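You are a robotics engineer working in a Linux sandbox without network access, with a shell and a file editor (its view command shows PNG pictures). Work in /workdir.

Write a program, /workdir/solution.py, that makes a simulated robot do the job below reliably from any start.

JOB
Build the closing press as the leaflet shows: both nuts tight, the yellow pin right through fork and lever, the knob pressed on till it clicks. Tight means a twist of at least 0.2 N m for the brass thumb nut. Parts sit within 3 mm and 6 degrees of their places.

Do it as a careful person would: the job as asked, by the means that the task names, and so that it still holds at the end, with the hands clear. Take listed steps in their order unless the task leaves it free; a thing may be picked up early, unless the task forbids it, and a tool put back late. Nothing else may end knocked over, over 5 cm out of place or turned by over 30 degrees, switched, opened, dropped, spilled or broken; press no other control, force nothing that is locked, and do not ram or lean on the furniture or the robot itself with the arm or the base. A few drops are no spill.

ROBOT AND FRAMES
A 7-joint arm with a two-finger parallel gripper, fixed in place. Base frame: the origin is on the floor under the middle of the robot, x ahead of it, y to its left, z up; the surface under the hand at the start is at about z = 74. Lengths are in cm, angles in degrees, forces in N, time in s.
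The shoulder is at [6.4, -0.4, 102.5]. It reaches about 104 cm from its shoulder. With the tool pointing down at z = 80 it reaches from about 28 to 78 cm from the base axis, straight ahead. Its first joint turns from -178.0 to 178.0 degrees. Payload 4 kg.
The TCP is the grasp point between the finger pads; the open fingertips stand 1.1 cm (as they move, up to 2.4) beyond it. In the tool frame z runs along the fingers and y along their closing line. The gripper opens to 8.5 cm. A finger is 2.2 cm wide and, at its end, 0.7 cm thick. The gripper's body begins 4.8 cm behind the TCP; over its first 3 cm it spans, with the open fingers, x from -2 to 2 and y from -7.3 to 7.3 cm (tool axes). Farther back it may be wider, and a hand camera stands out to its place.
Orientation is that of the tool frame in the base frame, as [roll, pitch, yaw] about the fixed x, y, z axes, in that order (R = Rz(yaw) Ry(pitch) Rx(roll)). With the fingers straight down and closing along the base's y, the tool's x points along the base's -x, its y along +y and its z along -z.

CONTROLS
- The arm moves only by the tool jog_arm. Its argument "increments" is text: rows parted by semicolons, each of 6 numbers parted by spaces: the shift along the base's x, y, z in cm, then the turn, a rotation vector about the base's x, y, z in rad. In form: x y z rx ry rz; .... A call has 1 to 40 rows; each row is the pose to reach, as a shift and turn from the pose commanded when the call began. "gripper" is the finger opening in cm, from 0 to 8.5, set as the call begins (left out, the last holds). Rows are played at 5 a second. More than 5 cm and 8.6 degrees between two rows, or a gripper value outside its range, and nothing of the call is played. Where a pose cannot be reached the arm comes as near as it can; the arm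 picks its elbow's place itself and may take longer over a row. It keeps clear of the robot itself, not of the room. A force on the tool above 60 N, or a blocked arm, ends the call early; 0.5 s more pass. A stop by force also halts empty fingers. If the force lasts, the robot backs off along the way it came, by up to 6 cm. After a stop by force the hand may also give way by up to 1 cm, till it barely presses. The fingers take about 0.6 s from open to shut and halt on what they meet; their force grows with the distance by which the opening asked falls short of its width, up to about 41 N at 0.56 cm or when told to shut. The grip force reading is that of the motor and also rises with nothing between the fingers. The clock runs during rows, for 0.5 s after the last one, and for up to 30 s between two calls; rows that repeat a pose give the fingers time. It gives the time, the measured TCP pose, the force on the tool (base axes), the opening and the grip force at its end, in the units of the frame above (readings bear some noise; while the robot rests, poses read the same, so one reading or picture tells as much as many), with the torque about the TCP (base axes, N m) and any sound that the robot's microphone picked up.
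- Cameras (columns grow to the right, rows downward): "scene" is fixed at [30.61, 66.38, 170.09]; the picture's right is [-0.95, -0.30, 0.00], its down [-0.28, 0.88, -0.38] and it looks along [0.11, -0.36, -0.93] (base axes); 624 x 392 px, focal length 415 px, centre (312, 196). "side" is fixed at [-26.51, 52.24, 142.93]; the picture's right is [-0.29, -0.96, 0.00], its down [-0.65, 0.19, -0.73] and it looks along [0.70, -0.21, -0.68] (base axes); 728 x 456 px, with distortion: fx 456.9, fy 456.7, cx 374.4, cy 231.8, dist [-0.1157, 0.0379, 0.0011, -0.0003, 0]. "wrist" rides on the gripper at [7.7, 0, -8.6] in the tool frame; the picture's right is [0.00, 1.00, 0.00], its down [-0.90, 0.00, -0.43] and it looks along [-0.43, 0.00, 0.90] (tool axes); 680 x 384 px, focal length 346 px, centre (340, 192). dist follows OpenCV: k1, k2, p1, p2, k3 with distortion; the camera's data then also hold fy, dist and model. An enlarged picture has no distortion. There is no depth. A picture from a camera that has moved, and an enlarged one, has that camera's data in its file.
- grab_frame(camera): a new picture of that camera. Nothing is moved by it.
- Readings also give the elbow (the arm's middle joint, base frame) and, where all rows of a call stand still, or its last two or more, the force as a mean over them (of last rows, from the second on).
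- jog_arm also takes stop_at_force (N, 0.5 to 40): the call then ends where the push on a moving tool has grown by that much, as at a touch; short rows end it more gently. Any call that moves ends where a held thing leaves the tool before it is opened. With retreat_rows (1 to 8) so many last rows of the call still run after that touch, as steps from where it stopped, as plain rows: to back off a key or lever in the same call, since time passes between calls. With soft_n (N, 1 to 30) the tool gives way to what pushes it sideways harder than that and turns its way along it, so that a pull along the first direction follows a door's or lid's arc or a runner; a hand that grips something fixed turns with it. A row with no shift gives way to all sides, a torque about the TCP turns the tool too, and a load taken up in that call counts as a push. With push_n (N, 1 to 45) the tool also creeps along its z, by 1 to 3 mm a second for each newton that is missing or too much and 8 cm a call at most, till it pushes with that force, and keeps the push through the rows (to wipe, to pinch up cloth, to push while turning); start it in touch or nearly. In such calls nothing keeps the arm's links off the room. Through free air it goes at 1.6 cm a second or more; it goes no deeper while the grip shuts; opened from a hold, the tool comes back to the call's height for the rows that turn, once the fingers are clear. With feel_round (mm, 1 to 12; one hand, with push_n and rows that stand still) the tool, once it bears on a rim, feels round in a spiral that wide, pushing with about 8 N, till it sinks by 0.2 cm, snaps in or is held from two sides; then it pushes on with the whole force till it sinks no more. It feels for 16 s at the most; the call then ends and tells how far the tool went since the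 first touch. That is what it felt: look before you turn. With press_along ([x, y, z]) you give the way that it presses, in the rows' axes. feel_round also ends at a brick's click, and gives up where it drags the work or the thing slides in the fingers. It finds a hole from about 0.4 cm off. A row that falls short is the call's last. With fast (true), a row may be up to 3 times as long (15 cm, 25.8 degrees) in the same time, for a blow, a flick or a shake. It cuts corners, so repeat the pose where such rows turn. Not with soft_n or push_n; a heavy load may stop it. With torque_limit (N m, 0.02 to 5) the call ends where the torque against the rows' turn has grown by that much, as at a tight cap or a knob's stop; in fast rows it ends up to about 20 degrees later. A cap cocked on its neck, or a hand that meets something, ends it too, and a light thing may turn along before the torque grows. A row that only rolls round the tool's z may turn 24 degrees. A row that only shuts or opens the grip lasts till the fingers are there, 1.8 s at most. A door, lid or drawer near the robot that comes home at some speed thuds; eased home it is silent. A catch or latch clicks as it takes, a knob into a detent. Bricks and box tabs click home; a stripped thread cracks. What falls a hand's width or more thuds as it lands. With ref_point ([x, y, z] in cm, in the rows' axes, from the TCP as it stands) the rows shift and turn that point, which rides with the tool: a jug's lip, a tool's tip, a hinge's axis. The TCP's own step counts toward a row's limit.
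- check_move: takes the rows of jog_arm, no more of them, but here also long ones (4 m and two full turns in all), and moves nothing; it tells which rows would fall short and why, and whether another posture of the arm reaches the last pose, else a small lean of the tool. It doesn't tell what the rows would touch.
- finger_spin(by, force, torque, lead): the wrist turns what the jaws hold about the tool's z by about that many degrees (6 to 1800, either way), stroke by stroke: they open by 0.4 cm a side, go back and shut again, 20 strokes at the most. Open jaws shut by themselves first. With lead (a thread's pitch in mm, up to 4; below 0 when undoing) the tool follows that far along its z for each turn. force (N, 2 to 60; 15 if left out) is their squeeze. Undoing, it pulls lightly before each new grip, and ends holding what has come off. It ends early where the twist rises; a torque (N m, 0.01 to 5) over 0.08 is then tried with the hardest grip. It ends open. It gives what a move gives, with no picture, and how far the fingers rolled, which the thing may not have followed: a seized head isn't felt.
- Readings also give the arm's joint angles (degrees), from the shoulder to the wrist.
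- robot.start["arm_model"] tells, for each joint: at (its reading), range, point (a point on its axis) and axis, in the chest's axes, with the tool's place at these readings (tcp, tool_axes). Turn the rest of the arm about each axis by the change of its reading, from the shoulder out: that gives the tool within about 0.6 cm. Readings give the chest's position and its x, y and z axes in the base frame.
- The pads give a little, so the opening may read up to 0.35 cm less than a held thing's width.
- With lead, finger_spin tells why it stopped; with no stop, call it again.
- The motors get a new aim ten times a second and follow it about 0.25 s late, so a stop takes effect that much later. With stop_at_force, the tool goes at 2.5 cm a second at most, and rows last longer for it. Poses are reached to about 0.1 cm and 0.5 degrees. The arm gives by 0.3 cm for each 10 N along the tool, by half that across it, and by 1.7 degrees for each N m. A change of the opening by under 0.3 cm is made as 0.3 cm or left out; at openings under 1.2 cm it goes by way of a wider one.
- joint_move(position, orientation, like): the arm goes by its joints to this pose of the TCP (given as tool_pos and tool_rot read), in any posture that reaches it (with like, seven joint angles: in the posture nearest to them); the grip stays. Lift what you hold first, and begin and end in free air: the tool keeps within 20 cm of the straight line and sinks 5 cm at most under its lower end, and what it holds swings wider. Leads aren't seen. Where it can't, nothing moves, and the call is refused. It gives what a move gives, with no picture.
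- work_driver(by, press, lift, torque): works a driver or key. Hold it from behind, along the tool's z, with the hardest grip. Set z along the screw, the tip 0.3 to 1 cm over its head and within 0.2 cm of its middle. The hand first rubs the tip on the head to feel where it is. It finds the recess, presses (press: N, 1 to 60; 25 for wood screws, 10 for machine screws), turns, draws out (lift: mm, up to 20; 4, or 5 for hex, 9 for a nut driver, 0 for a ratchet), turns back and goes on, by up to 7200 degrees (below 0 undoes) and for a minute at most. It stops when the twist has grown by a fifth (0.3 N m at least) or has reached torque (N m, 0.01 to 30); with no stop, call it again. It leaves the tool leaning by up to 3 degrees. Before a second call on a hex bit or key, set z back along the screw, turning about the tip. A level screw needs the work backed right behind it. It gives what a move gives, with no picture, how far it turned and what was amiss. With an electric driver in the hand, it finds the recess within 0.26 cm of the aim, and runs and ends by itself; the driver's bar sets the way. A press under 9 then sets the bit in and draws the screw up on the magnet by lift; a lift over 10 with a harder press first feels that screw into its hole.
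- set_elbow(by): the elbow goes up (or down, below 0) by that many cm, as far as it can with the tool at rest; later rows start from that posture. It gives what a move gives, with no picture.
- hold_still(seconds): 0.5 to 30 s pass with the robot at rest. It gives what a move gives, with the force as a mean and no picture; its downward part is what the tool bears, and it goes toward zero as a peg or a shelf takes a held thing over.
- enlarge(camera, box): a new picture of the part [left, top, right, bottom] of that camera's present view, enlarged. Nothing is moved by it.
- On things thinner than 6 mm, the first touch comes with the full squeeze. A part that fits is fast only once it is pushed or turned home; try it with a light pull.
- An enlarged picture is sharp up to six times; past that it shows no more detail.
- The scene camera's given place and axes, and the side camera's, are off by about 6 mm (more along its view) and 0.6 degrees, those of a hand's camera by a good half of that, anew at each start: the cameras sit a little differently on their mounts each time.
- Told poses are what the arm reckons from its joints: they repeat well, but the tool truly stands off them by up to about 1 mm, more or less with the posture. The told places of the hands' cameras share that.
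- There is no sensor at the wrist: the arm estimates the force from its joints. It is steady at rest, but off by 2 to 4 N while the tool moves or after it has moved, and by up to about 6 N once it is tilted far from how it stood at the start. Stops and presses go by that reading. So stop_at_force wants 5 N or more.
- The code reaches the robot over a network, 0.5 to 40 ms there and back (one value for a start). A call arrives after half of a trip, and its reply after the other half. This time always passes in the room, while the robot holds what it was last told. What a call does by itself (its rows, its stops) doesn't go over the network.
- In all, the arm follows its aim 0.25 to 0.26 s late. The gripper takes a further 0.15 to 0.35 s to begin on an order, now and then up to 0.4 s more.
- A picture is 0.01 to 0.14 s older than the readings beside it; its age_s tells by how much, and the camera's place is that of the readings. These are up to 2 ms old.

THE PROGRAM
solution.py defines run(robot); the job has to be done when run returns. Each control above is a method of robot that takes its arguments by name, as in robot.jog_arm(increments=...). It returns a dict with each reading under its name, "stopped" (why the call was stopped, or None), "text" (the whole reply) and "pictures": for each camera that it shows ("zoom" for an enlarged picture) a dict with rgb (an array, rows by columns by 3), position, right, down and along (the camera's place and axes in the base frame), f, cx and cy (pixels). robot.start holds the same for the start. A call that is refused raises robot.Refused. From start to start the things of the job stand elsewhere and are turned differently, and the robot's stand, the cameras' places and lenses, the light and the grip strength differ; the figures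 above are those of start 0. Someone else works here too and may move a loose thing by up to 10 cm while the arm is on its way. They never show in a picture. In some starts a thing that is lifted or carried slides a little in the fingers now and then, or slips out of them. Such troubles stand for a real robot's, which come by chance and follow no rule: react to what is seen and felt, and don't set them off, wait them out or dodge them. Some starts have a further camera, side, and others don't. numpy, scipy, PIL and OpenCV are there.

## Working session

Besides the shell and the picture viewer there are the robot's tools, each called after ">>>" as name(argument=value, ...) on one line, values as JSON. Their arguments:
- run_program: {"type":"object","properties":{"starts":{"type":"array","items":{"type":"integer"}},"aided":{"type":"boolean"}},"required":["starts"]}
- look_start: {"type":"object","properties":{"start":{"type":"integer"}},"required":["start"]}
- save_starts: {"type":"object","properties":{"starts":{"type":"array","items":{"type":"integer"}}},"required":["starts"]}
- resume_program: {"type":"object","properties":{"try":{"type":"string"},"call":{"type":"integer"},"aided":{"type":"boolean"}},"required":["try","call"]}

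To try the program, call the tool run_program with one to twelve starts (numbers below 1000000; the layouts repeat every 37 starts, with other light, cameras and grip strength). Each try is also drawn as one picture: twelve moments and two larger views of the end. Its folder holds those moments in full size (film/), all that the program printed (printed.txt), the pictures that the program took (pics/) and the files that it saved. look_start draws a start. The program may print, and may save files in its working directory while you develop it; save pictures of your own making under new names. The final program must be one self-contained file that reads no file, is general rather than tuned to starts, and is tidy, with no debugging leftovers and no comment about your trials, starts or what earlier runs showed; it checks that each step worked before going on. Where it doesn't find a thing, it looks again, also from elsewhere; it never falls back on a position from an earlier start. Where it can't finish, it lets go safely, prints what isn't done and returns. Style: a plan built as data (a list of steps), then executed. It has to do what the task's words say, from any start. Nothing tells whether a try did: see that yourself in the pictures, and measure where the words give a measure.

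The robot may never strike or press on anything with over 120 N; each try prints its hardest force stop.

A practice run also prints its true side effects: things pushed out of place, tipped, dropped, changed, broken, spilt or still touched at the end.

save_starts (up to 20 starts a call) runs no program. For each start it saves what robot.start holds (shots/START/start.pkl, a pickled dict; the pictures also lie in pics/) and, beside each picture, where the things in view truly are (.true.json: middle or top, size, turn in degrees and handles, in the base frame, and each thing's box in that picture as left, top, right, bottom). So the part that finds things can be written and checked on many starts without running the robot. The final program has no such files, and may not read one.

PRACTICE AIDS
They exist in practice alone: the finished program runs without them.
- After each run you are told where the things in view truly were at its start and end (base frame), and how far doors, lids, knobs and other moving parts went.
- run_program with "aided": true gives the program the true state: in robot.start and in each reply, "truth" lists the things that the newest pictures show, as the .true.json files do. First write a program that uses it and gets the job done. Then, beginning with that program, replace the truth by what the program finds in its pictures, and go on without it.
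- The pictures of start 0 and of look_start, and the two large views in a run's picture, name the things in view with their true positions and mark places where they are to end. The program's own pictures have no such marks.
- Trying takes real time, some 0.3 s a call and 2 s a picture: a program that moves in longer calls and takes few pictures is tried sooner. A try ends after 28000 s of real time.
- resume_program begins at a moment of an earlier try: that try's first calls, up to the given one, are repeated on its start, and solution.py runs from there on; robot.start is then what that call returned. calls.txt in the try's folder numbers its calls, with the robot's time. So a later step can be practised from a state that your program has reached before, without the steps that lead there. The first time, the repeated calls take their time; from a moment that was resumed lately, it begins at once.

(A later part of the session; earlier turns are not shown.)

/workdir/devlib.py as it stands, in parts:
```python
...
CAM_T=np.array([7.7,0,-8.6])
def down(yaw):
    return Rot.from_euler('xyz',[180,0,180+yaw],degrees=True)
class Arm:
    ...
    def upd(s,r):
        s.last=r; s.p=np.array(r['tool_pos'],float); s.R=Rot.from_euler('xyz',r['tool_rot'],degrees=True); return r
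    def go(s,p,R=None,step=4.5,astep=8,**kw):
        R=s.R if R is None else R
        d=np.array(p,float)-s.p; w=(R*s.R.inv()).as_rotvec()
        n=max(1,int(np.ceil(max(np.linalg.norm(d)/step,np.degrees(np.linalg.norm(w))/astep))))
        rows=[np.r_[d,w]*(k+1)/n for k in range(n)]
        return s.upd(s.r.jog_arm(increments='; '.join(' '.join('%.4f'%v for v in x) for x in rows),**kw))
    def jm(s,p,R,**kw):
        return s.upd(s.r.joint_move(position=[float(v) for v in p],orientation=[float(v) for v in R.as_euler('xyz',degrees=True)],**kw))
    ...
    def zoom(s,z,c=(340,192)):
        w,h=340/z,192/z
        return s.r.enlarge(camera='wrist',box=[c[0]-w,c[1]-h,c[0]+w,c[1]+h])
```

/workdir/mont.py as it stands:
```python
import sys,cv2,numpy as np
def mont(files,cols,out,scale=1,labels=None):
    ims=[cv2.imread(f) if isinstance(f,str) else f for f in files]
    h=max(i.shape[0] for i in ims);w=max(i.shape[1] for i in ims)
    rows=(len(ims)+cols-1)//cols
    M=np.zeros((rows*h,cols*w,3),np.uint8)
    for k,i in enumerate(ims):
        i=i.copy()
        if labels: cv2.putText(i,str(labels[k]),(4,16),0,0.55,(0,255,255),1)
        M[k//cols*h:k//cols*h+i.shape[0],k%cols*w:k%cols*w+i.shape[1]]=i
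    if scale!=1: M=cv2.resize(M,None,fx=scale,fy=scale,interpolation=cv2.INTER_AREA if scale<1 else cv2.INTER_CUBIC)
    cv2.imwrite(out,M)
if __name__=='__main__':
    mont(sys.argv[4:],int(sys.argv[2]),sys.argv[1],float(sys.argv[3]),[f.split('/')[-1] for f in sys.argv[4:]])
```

View /workdir/v/a.png

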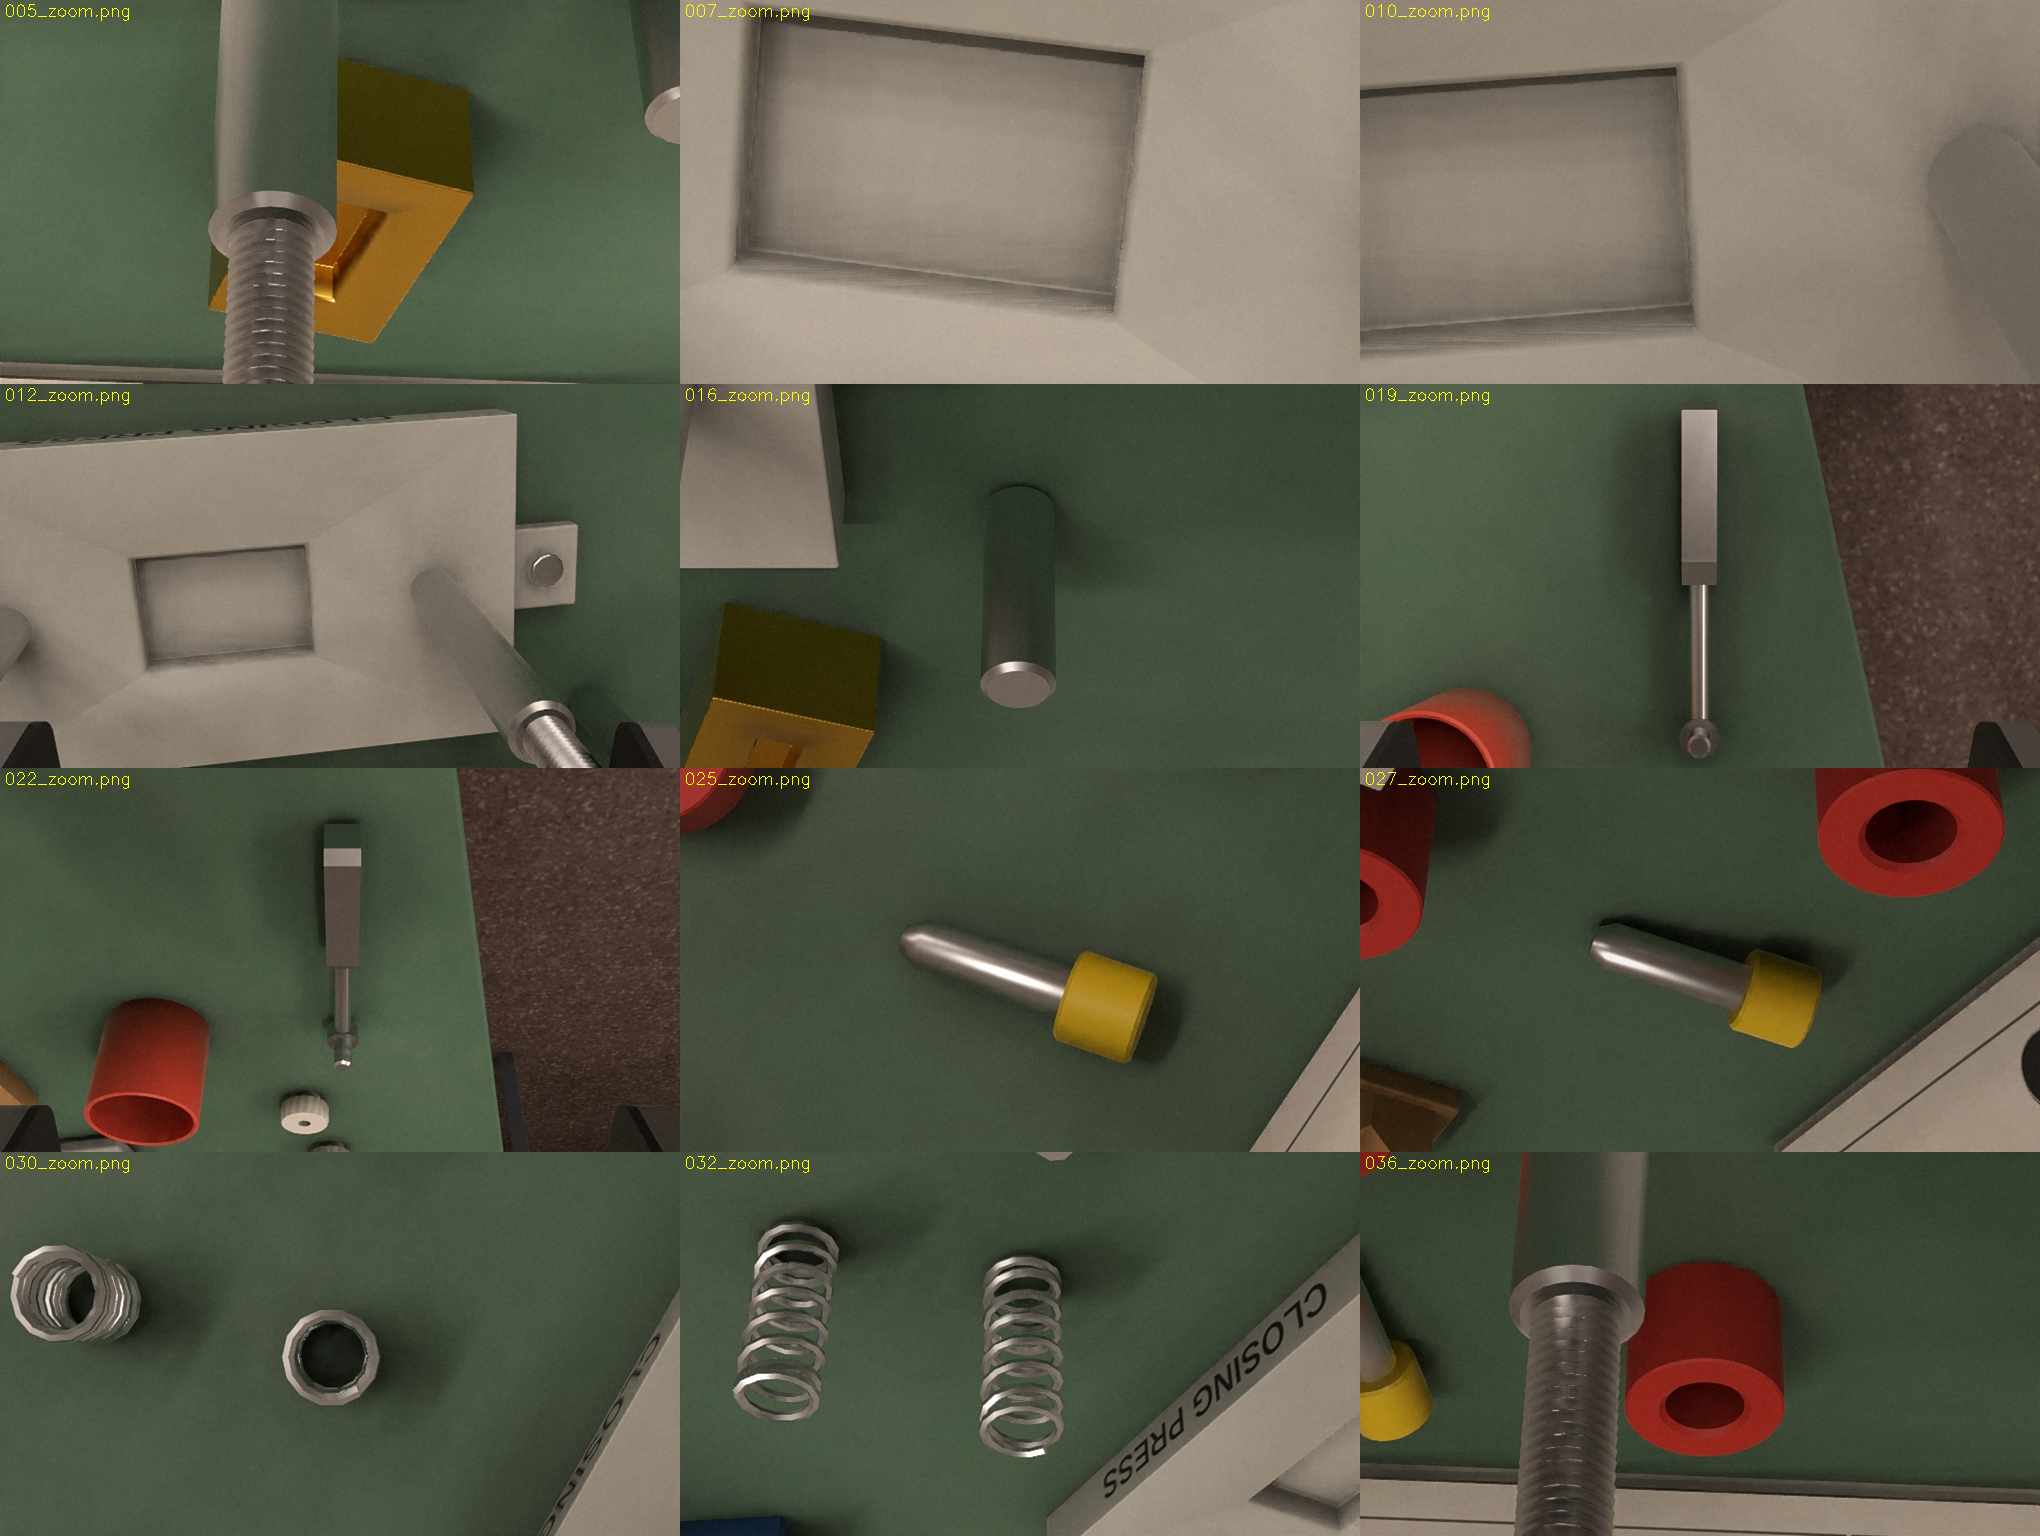

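View /workdir/v/b.png

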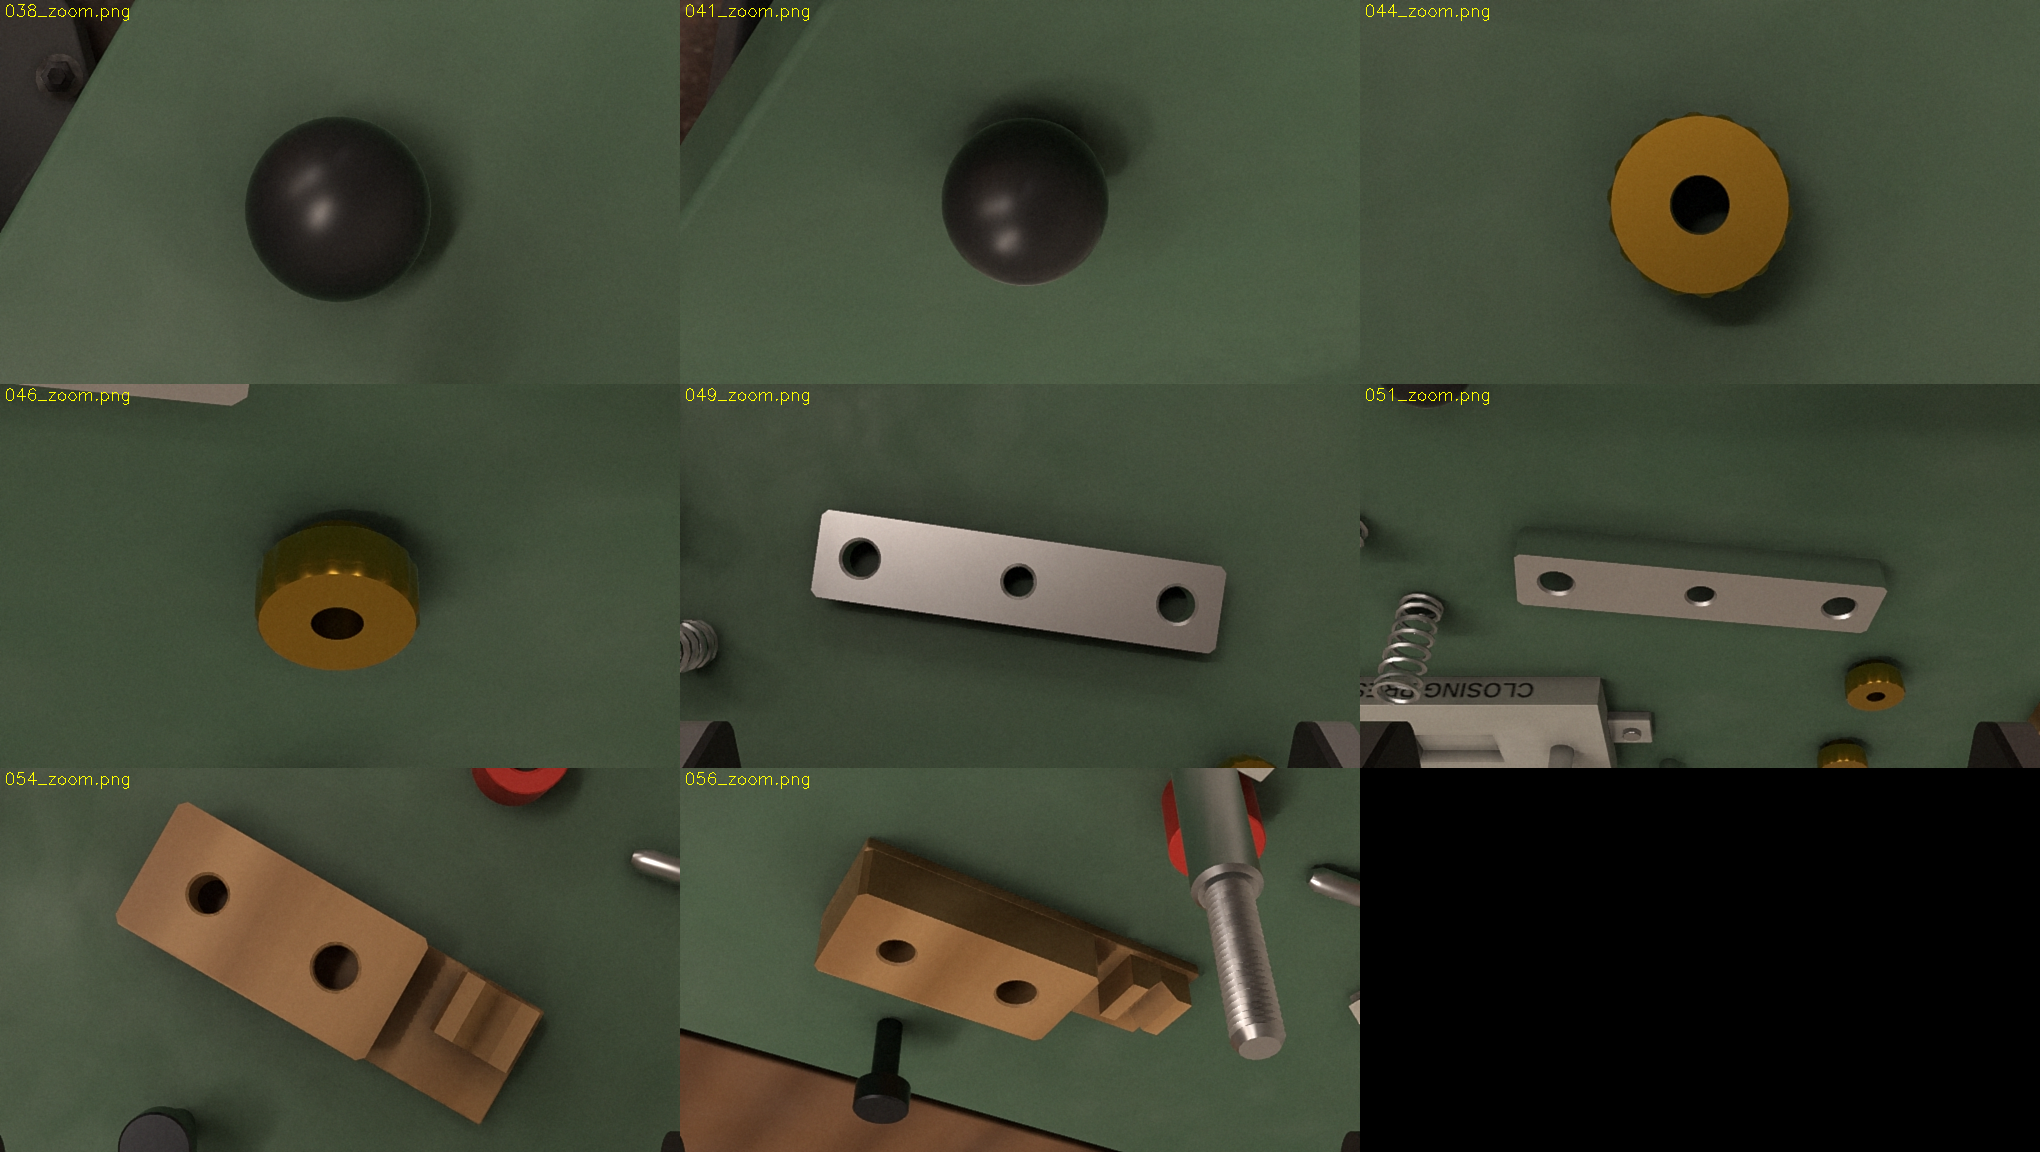

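```bash
cd /workdir
cat devlib.py > solution.py; cat >> solution.py <<'E'
def run(robot):
    a=Arm(robot)
    T={}
    for t in robot.start['truth']: T.setdefault(t['name'],t)
    def look(c,yaw,tilt,d,z,tag):
        R=down(yaw)*Rot.from_euler('y',tilt,degrees=True)
        p=np.array(c)-d*R.apply([-0.4327,0,0.9015])-R.apply(CAM_T)
        az=np.degrees(np.arctan2(p[1],p[0]-6))
        q7=(yaw+180-az+180)%360-180
        try:
            if a.p[2]<103: a.go([a.p[0],a.p[1],104])
            a.jm([p[0],p[1],max(p[2],104)],R,like=[az,15,0,90,0,75,float(np.clip(q7,-170,170))])
            a.go(p,R)
            a.zoom(z); print(tag,yaw,tilt,np.round(a.p-p,2),a.last['tool_pos'],a.last['tool_rot'],a.last['joint angles'],a.last['stopped'])
        except robot.Refused as e: print(tag,yaw,tilt,e)
    B=[51,16,79]
    for yaw in (30,90,135,180,225,270,330): look(B,yaw,0,36,1.7,'base')
    look(B,180,25.6,36,1.9,'base')
    look(B,180,25.6,36,5.5,'base')
    look([51,16,81],20,-40,48,3,'base')
    look([51,16,81],90,-40,48,3,'base')
    c=T['blue bridge']['centre']
    look(c,216,25.6,34,2.1,'bridge')
    look(c,36,-30,40,2.6,'bridge')
    look(c,216,-30,40,2.6,'bridge')
    look(c,126,-40,44,4,'bridge')
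    look(c,306,-40,44,4,'bridge')
    look(T['steel lever']['centre'],168,-45,40,4.5,'lever')
    look(T['steel lever']['centre'],168,25.6,30,3.4,'lever')
    look(T['black punch']['centre'],70,-45,44,6,'punch')
    look(T['brass die']['centre'],159+90,25.6,34,6,'die')
    look(T['brass thumb nut']['centre'],100,-45,44,6,'nut')
    look(T['black ball knob']['centre'],180,-45,40,6,'knob')
E
```

```text
(no output)
```

>>> run_program(starts=[3], aided=true)

```text
start 3: the program ran to its end; ended at 117 s after 68 calls; force stops 0; side effects: none; picture: runs/006_start3/film.png
truly, at the start (base frame, cm): brass die middle [60.9, 21.5, 75.1], turned -21.0 degrees; ram bar middle [38.5, 28.1, 74.7], turned -98.0 degrees; black punch middle [52.2, -9.1, 75.9], turned 127.0 degrees; blue bridge middle [37.5, 0.6, 76.5], turned -54.0 degrees; push rod middle [55.8, 26.3, 75.9], turned -74.0 degrees; steel lever middle [28.8, 45.6, 75.4], turned 168.0 degrees; yellow pivot pin middle [62.0, 5.3, 74.6], turned 11.0 degrees; return spring middle [40.8, 16.4, 76.2], turned -21.0 degrees; red spacer middle [62.1, 11.0, 75.0], turned -92.0 degrees; return spring middle [35.8, 14.9, 76.2], turned -173.0 degrees; red spacer middle [55.6, 5.7, 75.0], turned -102.0 degrees; black ball knob middle [27.9, 20.4, 75.3], turned -63.0 degrees; brass thumb nut middle [45.9, 36.1, 74.7], turned 126.0 degrees; brass thumb nut middle [53.7, 35.7, 74.7], turned -59.0 degrees; pin rack middle [54.0, -2.5, 75.1], turned -90.0 degrees; leaflet middle [77.1, 21.0, 87.3], turned -94.0 degrees
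truly, at the end (base frame, cm): brass die middle [60.9, 21.5, 75.1], turned -21.0 degrees; ram bar middle [38.5, 28.1, 74.7], turned -98.0 degrees; black punch middle [52.2, -9.1, 75.9], turned 127.0 degrees; blue bridge middle [37.5, 0.6, 76.5], turned -54.0 degrees; push rod middle [55.8, 26.3, 75.9], turned -74.0 degrees; steel lever middle [28.8, 45.6, 75.4], turned 168.0 degrees; yellow pivot pin middle [62.0, 5.3, 74.6], turned 11.0 degrees; return spring middle [40.8, 16.4, 76.2], turned -21.0 degrees; red spacer middle [62.1, 11.0, 75.0], turned -92.0 degrees; return spring middle [35.8, 14.9, 76.2], turned -173.0 degrees; red spacer middle [55.6, 5.7, 75.0], turned -102.0 degrees; black ball knob middle [27.9, 20.4, 75.3], turned -63.0 degrees; brass thumb nut middle [45.9, 36.1, 74.7], turned 126.0 degrees; brass thumb nut middle [53.7, 35.7, 74.7], turned -59.0 degrees; pin rack middle [54.0, -2.5, 75.1], turned -90.0 degrees; leaflet middle [77.1, 21.0, 87.3], turned -94.0 degrees
base 30 0 [0.   0.01 0.04] [44.18, 12.07, 102.89] [180.0, 0.0, -149.9] [18.5, 13.8, 1.4, 93.8, -0.3, 72.4, -166.9] None
base 90 0 [-0.06 -0.01  0.04] [50.94, 8.11, 102.89] [-179.8, -0.1, -89.7] [11.9, 21.0, 2.5, 83.5, -0.8, 75.3, -99.1] None
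base 135 0 [-0.07  0.12  0.07] [56.5, 10.55, 102.92] [179.9, 0.1, -44.7] [19.8, 29.5, 14.3, 70.6, -7.1, 80.8, -50.8] None
base 180 0 [0.02 0.06 0.05] [58.9, 16.06, 102.9] [180.0, 0.1, 0.1] [27.4, 35.5, 21.5, 61.4, -12.3, 85.3, -8.4] None
base 225 0 [-0.03  0.01 -0.03] [56.54, 21.58, 102.82] [179.9, 0.0, 45.3] [32.5, 34.6, 18.7, 62.6, -10.4, 84.3, 29.5] None
base 270 0 [-0.02  0.01 -0.07] [50.98, 23.89, 102.78] [180.0, 0.0, 89.9] [34.5, 28.4, 11.3, 72.4, -5.4, 79.7, 66.4] None
base 330 0 [ 0.01 -0.04 -0.1 ] [44.19, 19.9, 102.75] [-179.9, -0.4, 149.9] [25.0, 18.2, -2.9, 88.1, 0.6, 74.1, 122.0] None
base 180 25.6 [ 0.05  0.1  -0.03] [47.85, 16.1, 103.89] [179.7, -25.5, 0.2] [6.9, 6.7, -25.0, 107.4, 22.1, 46.5, -43.5] None
base 180 25.6 [-0.01  0.03 -0.05] [47.79, 16.03, 103.87] [-179.8, -25.7, 0.0] [6.5, 6.3, -24.9, 107.9, 21.7, 45.7, -43.1] None
base 20 -40 it found no way there; nothing moved
base 90 -40 [-0.03  0.03  0.08] [50.97, -16.27, 99.24] [179.9, 40.1, -89.6] [-46.3, 43.4, -15.0, 67.1, -22.3, 94.1, -53.4] None
bridge 216 25.6 [-0.02  0.01 -0.04] [34.89, -1.27, 99.38] [179.9, -25.7, 35.8] [-20.1, -9.0, 6.0, 131.3, -29.1, 48.8, 79.6] None
bridge 36 -30 it found no way there; nothing moved
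bridge 216 -30 it found no way there; nothing moved
bridge 126 -40 it found no way there; nothing moved
bridge 306 -40 [-0.04 -0.07  0.04] [20.62, 23.71, 93.05] [-179.7, 40.6, 126.0] [86.2, 27.1, 0.7, 110.9, 25.2, 76.5, 26.8] None
lever 168 -45 it found no way there; nothing moved
lever 168 25.6 [-0.    0.05  0.02] [25.66, 46.32, 94.34] [179.8, -25.5, -12.1] [88.3, 32.3, 9.7, 88.2, 22.9, 63.1, -103.2] None
punch 70 -45 [0.03 0.02 0.05] [41.97, -37.26, 89.9] [179.9, 45.0, -110.1] [-73.2, 60.7, -24.2, 55.2, -14.3, 94.7, -52.2] None
die 249 25.6 [ 0.01 -0.11  0.02] [59.76, 18.4, 98.04] [179.7, -25.9, 69.1] [-1.7, 30.3, -13.4, 85.2, -19.3, 53.2, 70.0] None
nut 100 -45 [0.03 0.11 0.  ] [51.14, 6.68, 88.65] [-179.9, 45.2, -79.8] [-24.7, 44.8, -12.4, 91.3, -34.1, 69.7, -46.3] None
knob 180 -45 it found no way there; nothing moved
```

```bash
cd /workdir; python3 mont.py v/a.png 3 1 $(ls runs/006_start3/pics/*zoom.png | tail -n +2 | head -9); python3 mont.py v/b.png 3 1 $(ls runs/006_start3/pics/*zoom.png | tail -n +11)
```

```text
(no output)
```

View /workdir/v/a.png

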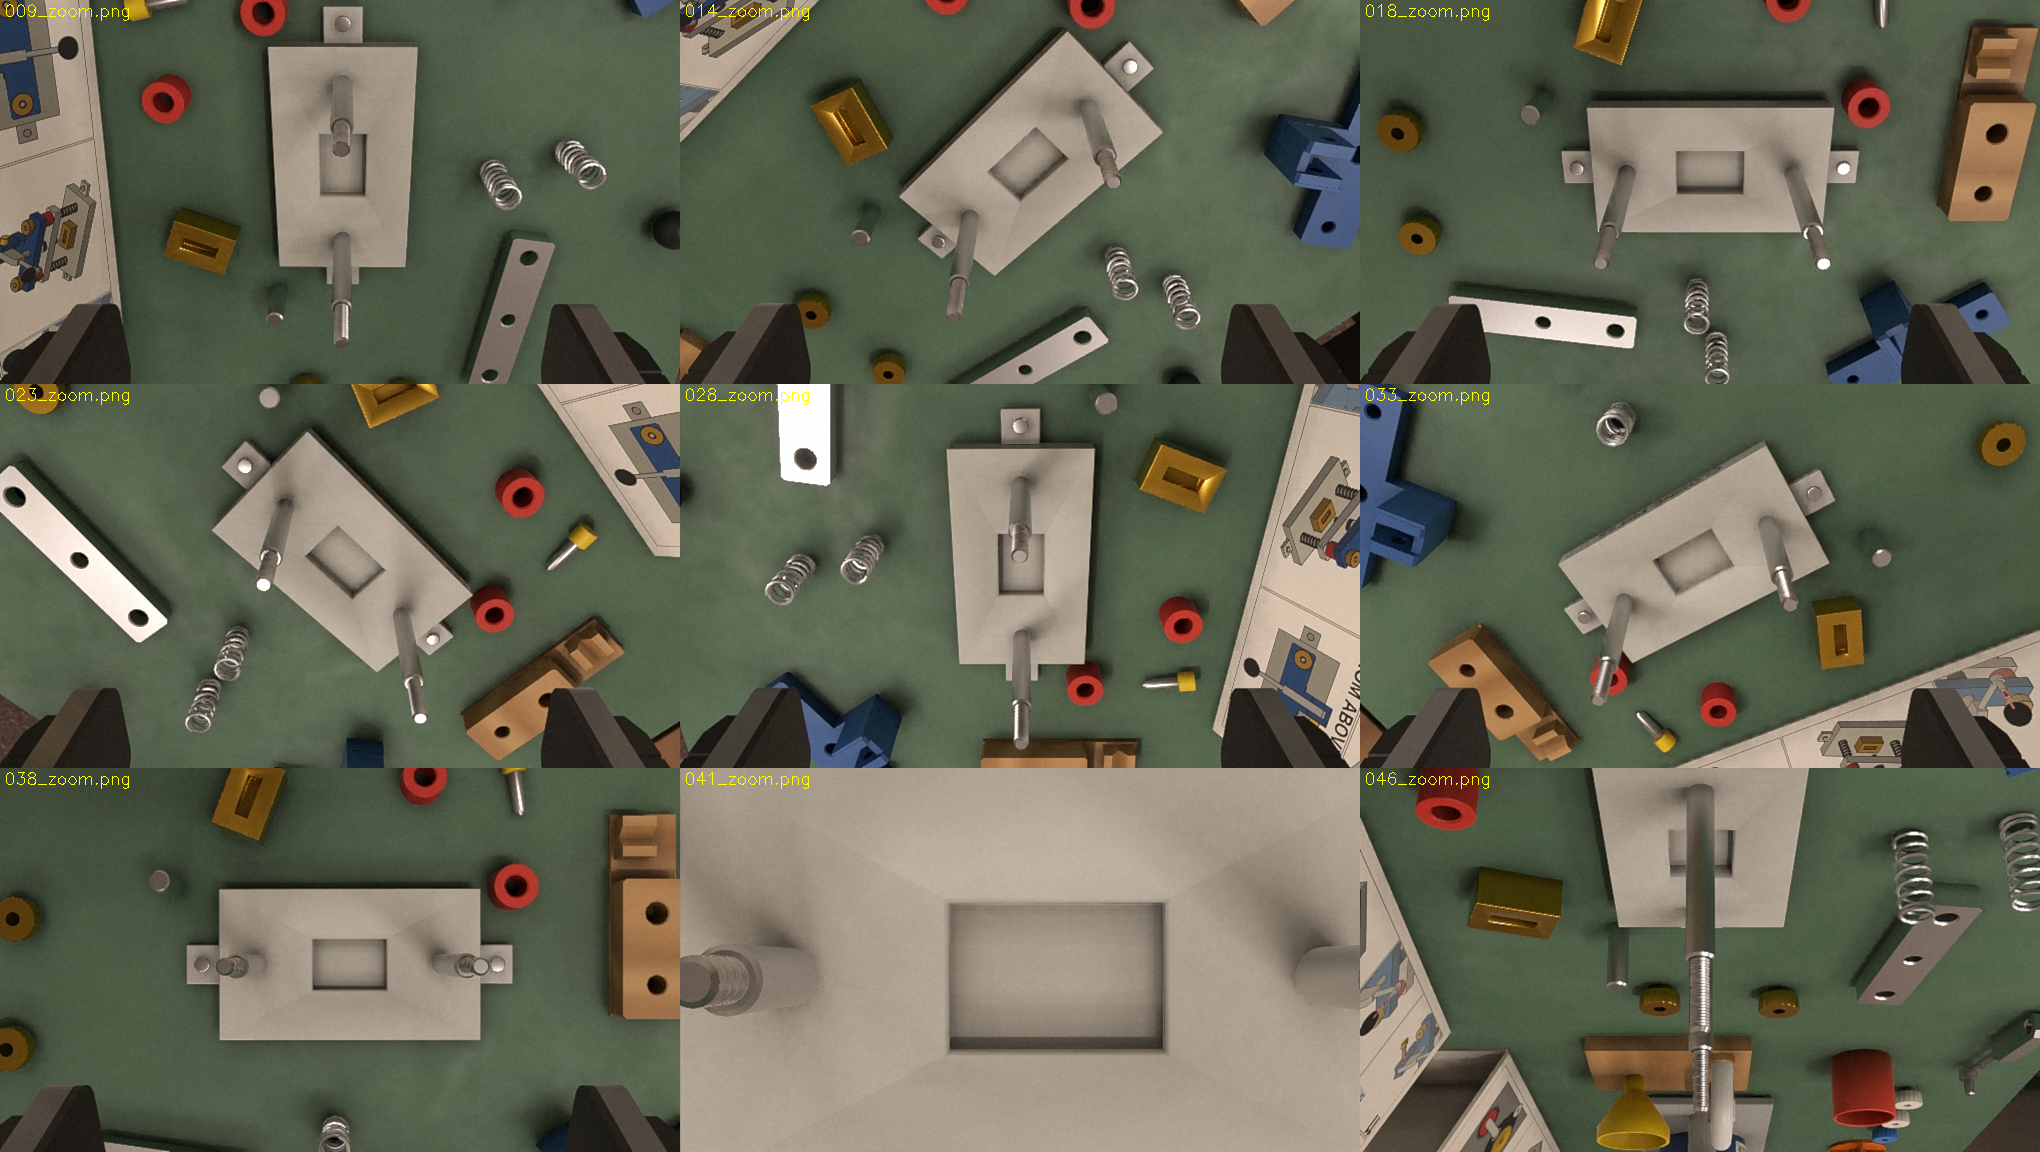

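View /workdir/v/b.png

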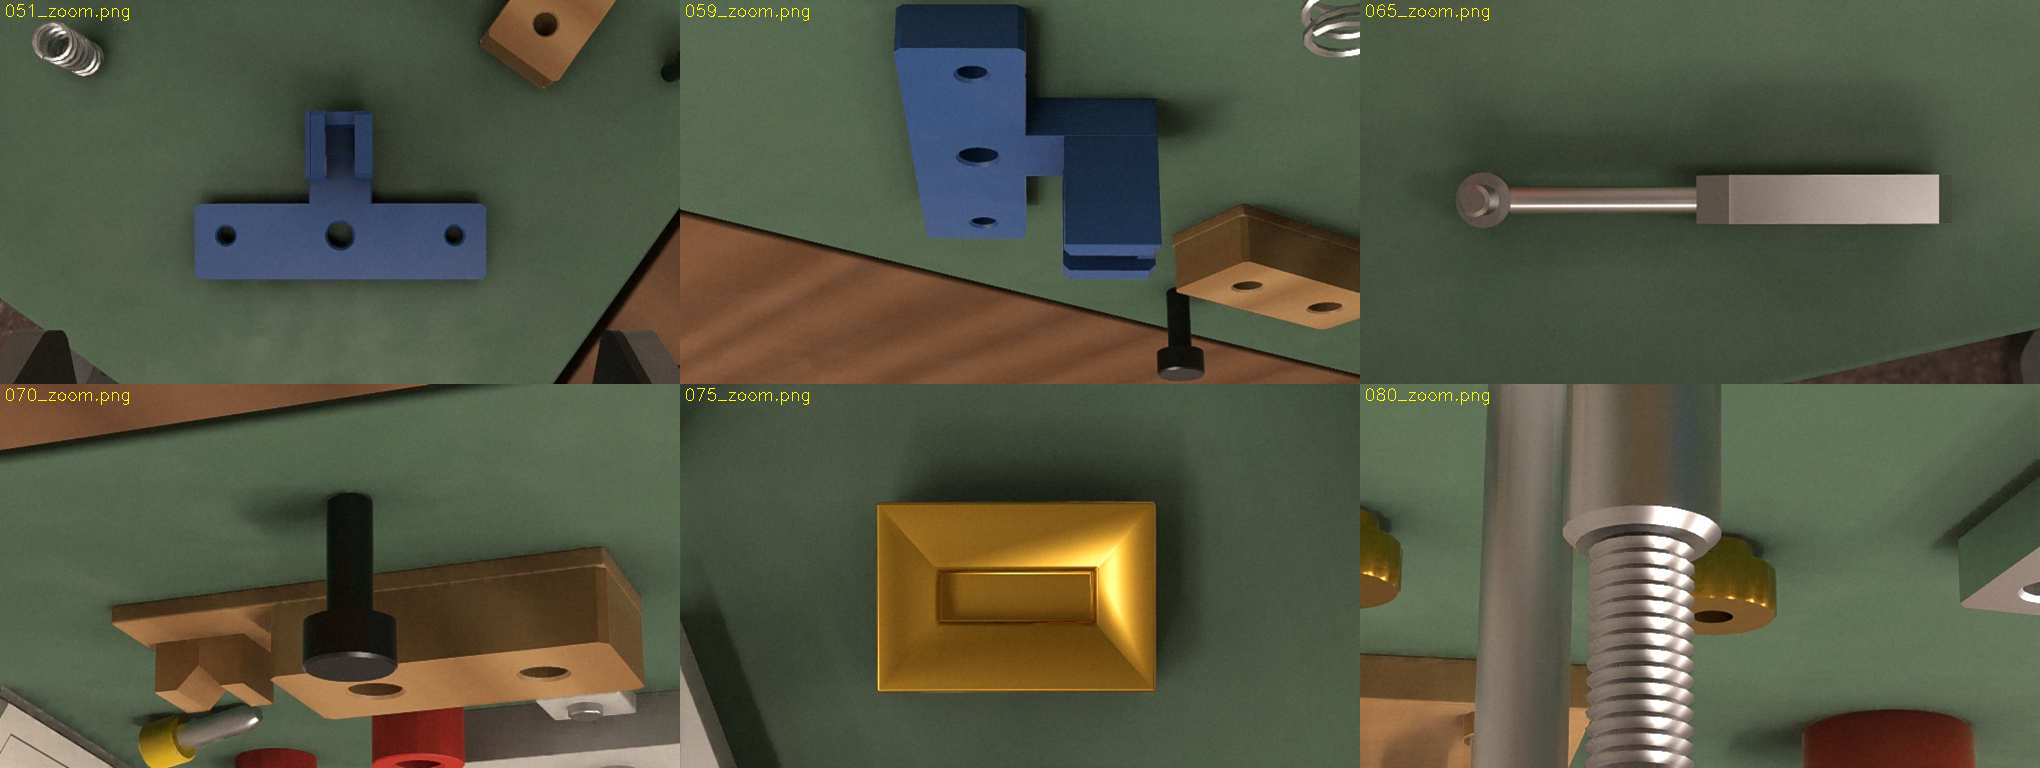

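```bash
cd /workdir; cat devlib.py > solution.py; cat >> solution.py <<'E'
def run(robot):
    a=Arm(robot)
    def show(tag,p=None,R=None):
        r=a.last
        e='' if p is None else (np.round(a.p-p,2), np.round((a.R*R.inv()).as_rotvec(degrees=True),2))
        print(tag,r['time_s'],r['tool_pos'],r['tool_rot'],e,'F',r['wrist_force'],r['moment'],r['width'],r['grasp_force'],r['stopped'])
    R=down(120); p=np.array([46,-12+0,100.])
    p=np.array([36,36,100.])
    a.jm(p,R,like=[50,15,0,90,0,75,-100]); show('jm',p,R)
    for k in range(3): a.go(p,R); show('corr',p,R)
    a.upd(robot.hold_still(seconds=1)); show('hold',p,R)
    p=np.array([36,37.5,84.])
    a.go(p,R); show('down',p,R)
    a.upd(robot.hold_still(seconds=0.5)); show('hold',p,R)
    for k in range(3): a.go(p,R); show('corr',p,R)
    for k in range(5):
        a.upd(robot.jog_arm(increments='0.03 0 0 0 0 0')); show('x+.03',p,R)
    for k in range(5):
        a.upd(robot.jog_arm(increments='-0.03 0 0 0 0 0')); show('x-.03',p,R)
    for k in range(3):
        a.upd(robot.jog_arm(increments='0 0 0 0 0 0')); show('zero',p,R)
    for w in (8.5,6,4,2,0):
        a.upd(robot.jog_arm(increments='0 0 0 0 0 0;0 0 0 0 0 0',gripper=w)); show('w%g'%w,p,R)
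        robot.enlarge(camera='wrist',box=[110,124,570,384])
    for k in range(5):
        a.upd(robot.jog_arm(increments='0 0 -1 0 0 0')); show('z-1',p,R)
    for w,st in ((0,0.1),(0,0.4),(3,0.1),(8.5,0.1)):
        a.go([p[0],p[1],77.5 if w<8 else 76.5],R,gripper=w); show('pre')
        a.upd(robot.jog_arm(increments=';'.join('0 0 %.2f 0 0 0'%(-st*k) for k in range(1,int(2/st)+1)),stop_at_force=6)); show('touch w%g'%w); 
        if st==0.4: print(a.last['text'])
        a.upd(robot.hold_still(seconds=0.5)); show('hold')
        a.upd(robot.jog_arm(increments='0 0 0 0 0 0')); show('zero')
        for k in range(3):
            a.upd(robot.jog_arm(increments='0 0 -0.1 0 0 0')); show('z-.1')
        for k in range(2):
            a.upd(robot.jog_arm(increments='0 0 0.3 0 0 0')); show('z+.3')
        a.go([p[0],p[1],78],R)
    a.go([p[0],p[1],90],R,gripper=4)
    for cam in ('side','scene'):
        c=robot.start['pictures'][cam]
        d=a.p+[0,0,5]-c['position']; u=c['cx']+c['f']*(d@c['right'])/(d@c['along']); v=c['cy']+c['f']*(d@c['down'])/(d@c['along'])
        for yaw in (120,165,210):
            a.go([p[0],p[1],90],down(yaw))
            if cam=='side': robot.enlarge(camera=cam,box=[u-95,v-60,u+95,v+60]); print(a.last['tool_pos'],a.last['tool_rot'])
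E
```

```text
(no output)
```

>>> run_program(starts=[3])

```text
start 3: the program ran to its end; ended at 94 s after 88 calls; force stops 0; side effects: none; picture: runs/007_start3/film.png
truly, at the start (base frame, cm): brass die middle [60.9, 21.5, 75.1], turned -21.0 degrees; ram bar middle [38.5, 28.1, 74.7], turned -98.0 degrees; black punch middle [52.2, -9.1, 75.9], turned 127.0 degrees; blue bridge middle [37.5, 0.6, 76.5], turned -54.0 degrees; push rod middle [55.8, 26.3, 75.9], turned -74.0 degrees; steel lever middle [28.8, 45.6, 75.4], turned 168.0 degrees; yellow pivot pin middle [62.0, 5.3, 74.6], turned 11.0 degrees; return spring middle [40.8, 16.4, 76.2], turned -21.0 degrees; red spacer middle [62.1, 11.0, 75.0], turned -92.0 degrees; return spring middle [35.8, 14.9, 76.2], turned -173.0 degrees; red spacer middle [55.6, 5.7, 75.0], turned -102.0 degrees; black ball knob middle [27.9, 20.4, 75.3], turned -63.0 degrees; brass thumb nut middle [45.9, 36.1, 74.7], turned 126.0 degrees; brass thumb nut middle [53.7, 35.7, 74.7], turned -59.0 degrees; pin rack middle [54.0, -2.5, 75.1], turned -90.0 degrees; leaflet middle [77.1, 21.0, 87.3], turned -94.0 degrees
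truly, at the end (base frame, cm): brass die middle [60.9, 21.5, 75.1], turned -21.0 degrees; ram bar middle [38.5, 28.1, 74.7], turned -98.0 degrees; black punch middle [52.2, -9.1, 75.9], turned 127.0 degrees; blue bridge middle [37.5, 0.6, 76.5], turned -54.0 degrees; push rod middle [55.8, 26.3, 75.9], turned -74.0 degrees; steel lever middle [28.8, 45.6, 75.4], turned 168.0 degrees; yellow pivot pin middle [62.0, 5.3, 74.6], turned 11.0 degrees; return spring middle [40.8, 16.4, 76.2], turned -21.0 degrees; red spacer middle [62.1, 11.0, 75.0], turned -92.0 degrees; return spring middle [35.8, 14.9, 76.2], turned -173.0 degrees; red spacer middle [55.6, 5.7, 75.0], turned -102.0 degrees; black ball knob middle [27.9, 20.4, 75.3], turned -63.0 degrees; brass thumb nut middle [45.9, 36.1, 74.7], turned 126.0 degrees; brass thumb nut middle [53.7, 35.7, 74.7], turned -59.0 degrees; red catch cup middle [38.5, 50.0, 76.4], turned -90.0 degrees; grey outlet spout middle [49.5, 49.8, 78.3], turned -90.0 degrees
.35] [179.9, 0.0, -60.1]  F [0.3, 1.0, 0.8] [-0.05, 0.09, 0.07] 0.0 32.9 None
z+.3 58.5 [36.03, 37.47, 76.61] [-180.0, 0.0, -60.1]  F [0.9, 0.9, -0.2] [-0.02, 0.18, 0.0] 0.0 32.8 None
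pre 60.4 [36.04, 37.49, 77.46] [179.9, 0.2, -59.9]  F [0.8, -0.2, -0.4] [-0.07, 0.17, -0.08] 3.0 0.0 None
touch w3 64.0 [36.05, 37.52, 76.32] [179.9, 0.2, -59.9]  F [1.4, 0.1, 2.1] [-0.11, 0.33, -0.05] 3.0 0.1 stopped in row 15: the force on the tool changed by as much as was asked; the commanded pose now lies on the row's line, as far along as the tool got
hold 65.0 [36.07, 37.54, 76.32] [179.9, 0.2, -59.9]  F [1.8, 0.3, 1.4] [-0.11, 0.35, -0.04] 3.0 0.0 None
zero 65.7 [36.07, 37.54, 76.32] [179.9, 0.2, -59.9]  F [1.8, 0.5, 1.5] [-0.13, 0.35, -0.04] 3.0 0.1 None
z-.1 66.5 [36.07, 37.54, 76.32] [179.9, 0.2, -59.9]  F [1.2, 0.2, 3.6] [-0.17, 0.33, -0.05] 3.0 0.0 None
z-.1 67.2 [36.07, 37.54, 76.32] [179.9, 0.2, -59.9]  F [0.7, -0.3, 5.9] [-0.19, 0.31, -0.05] 3.0 0.1 None
z-.1 67.9 [36.07, 37.54, 76.31] [179.9, 0.1, -59.9]  F [0.6, -0.8, 7.8] [-0.21, 0.34, -0.06] 3.0 0.3 None
z+.3 68.6 [36.07, 37.54, 76.32] [179.9, 0.2, -59.9]  F [1.6, 0.6, 1.8] [-0.14, 0.32, -0.03] 3.0 0.7 None
z+.3 69.3 [36.07, 37.52, 76.63] [180.0, 0.2, -59.9]  F [1.5, 0.5, 0.3] [-0.17, 0.35, -0.1] 3.0 0.0 None
pre 71.5 [36.05, 37.52, 76.51] [-179.9, 0.1, -60.3]  F [0.7, 0.5, 0.1] [0.04, 0.24, 0.19] 8.52 0.0 None
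touch w8.5 75.9 [36.05, 37.51, 75.04] [180.0, 0.0, -60.3]  F [0.2, 0.1, 1.3] [0.15, 0.13, 0.14] 8.52 0.2 stopped in row 19: the force on the tool changed by as much as was asked; the commanded pose now lies on the row's line, as far along as the tool got
hold 76.9 [36.05, 37.51, 75.05] [180.0, 0.1, -60.3]  F [0.2, -0.1, 1.0] [0.15, 0.12, 0.14] 8.52 0.3 None
zero 77.6 [36.05, 37.52, 75.05] [180.0, 0.1, -60.3]  F [0.0, -0.1, 0.9] [0.15, 0.1, 0.14] 8.52 0.2 None
z-.1 78.3 [36.05, 37.52, 75.04] [179.9, 0.1, -60.3]  F [-0.1, -0.4, 2.5] [0.13, 0.15, 0.13] 8.52 0.4 None
z-.1 79.0 [36.05, 37.52, 75.03] [179.9, 0.0, -60.3]  F [-0.4, -0.9, 5.2] [0.11, 0.18, 0.13] 8.52 0.6 None
z-.1 79.7 [36.05, 37.52, 75.03] [179.9, 0.0, -60.3]  F [-0.7, -1.5, 7.0] [0.1, 0.2, 0.14] 8.55 0.3 None
z+.3 80.5 [36.05, 37.52, 75.04] [180.0, 0.0, -60.3]  F [0.4, 0.0, 1.4] [0.18, 0.15, 0.14] 8.52 0.3 None
z+.3 81.3 [36.03, 37.5, 75.37] [-179.9, 0.1, -60.3]  F [0.1, 0.5, 0.0] [0.18, 0.03, 0.07] 8.52 0.0 None
[35.96, 37.51, 89.97] [179.8, 0.4, -60.3]
[35.99, 37.44, 90.05] [-180.0, 0.0, -14.8]
[36.07, 37.47, 89.98] [-179.8, -0.1, 29.8]
```

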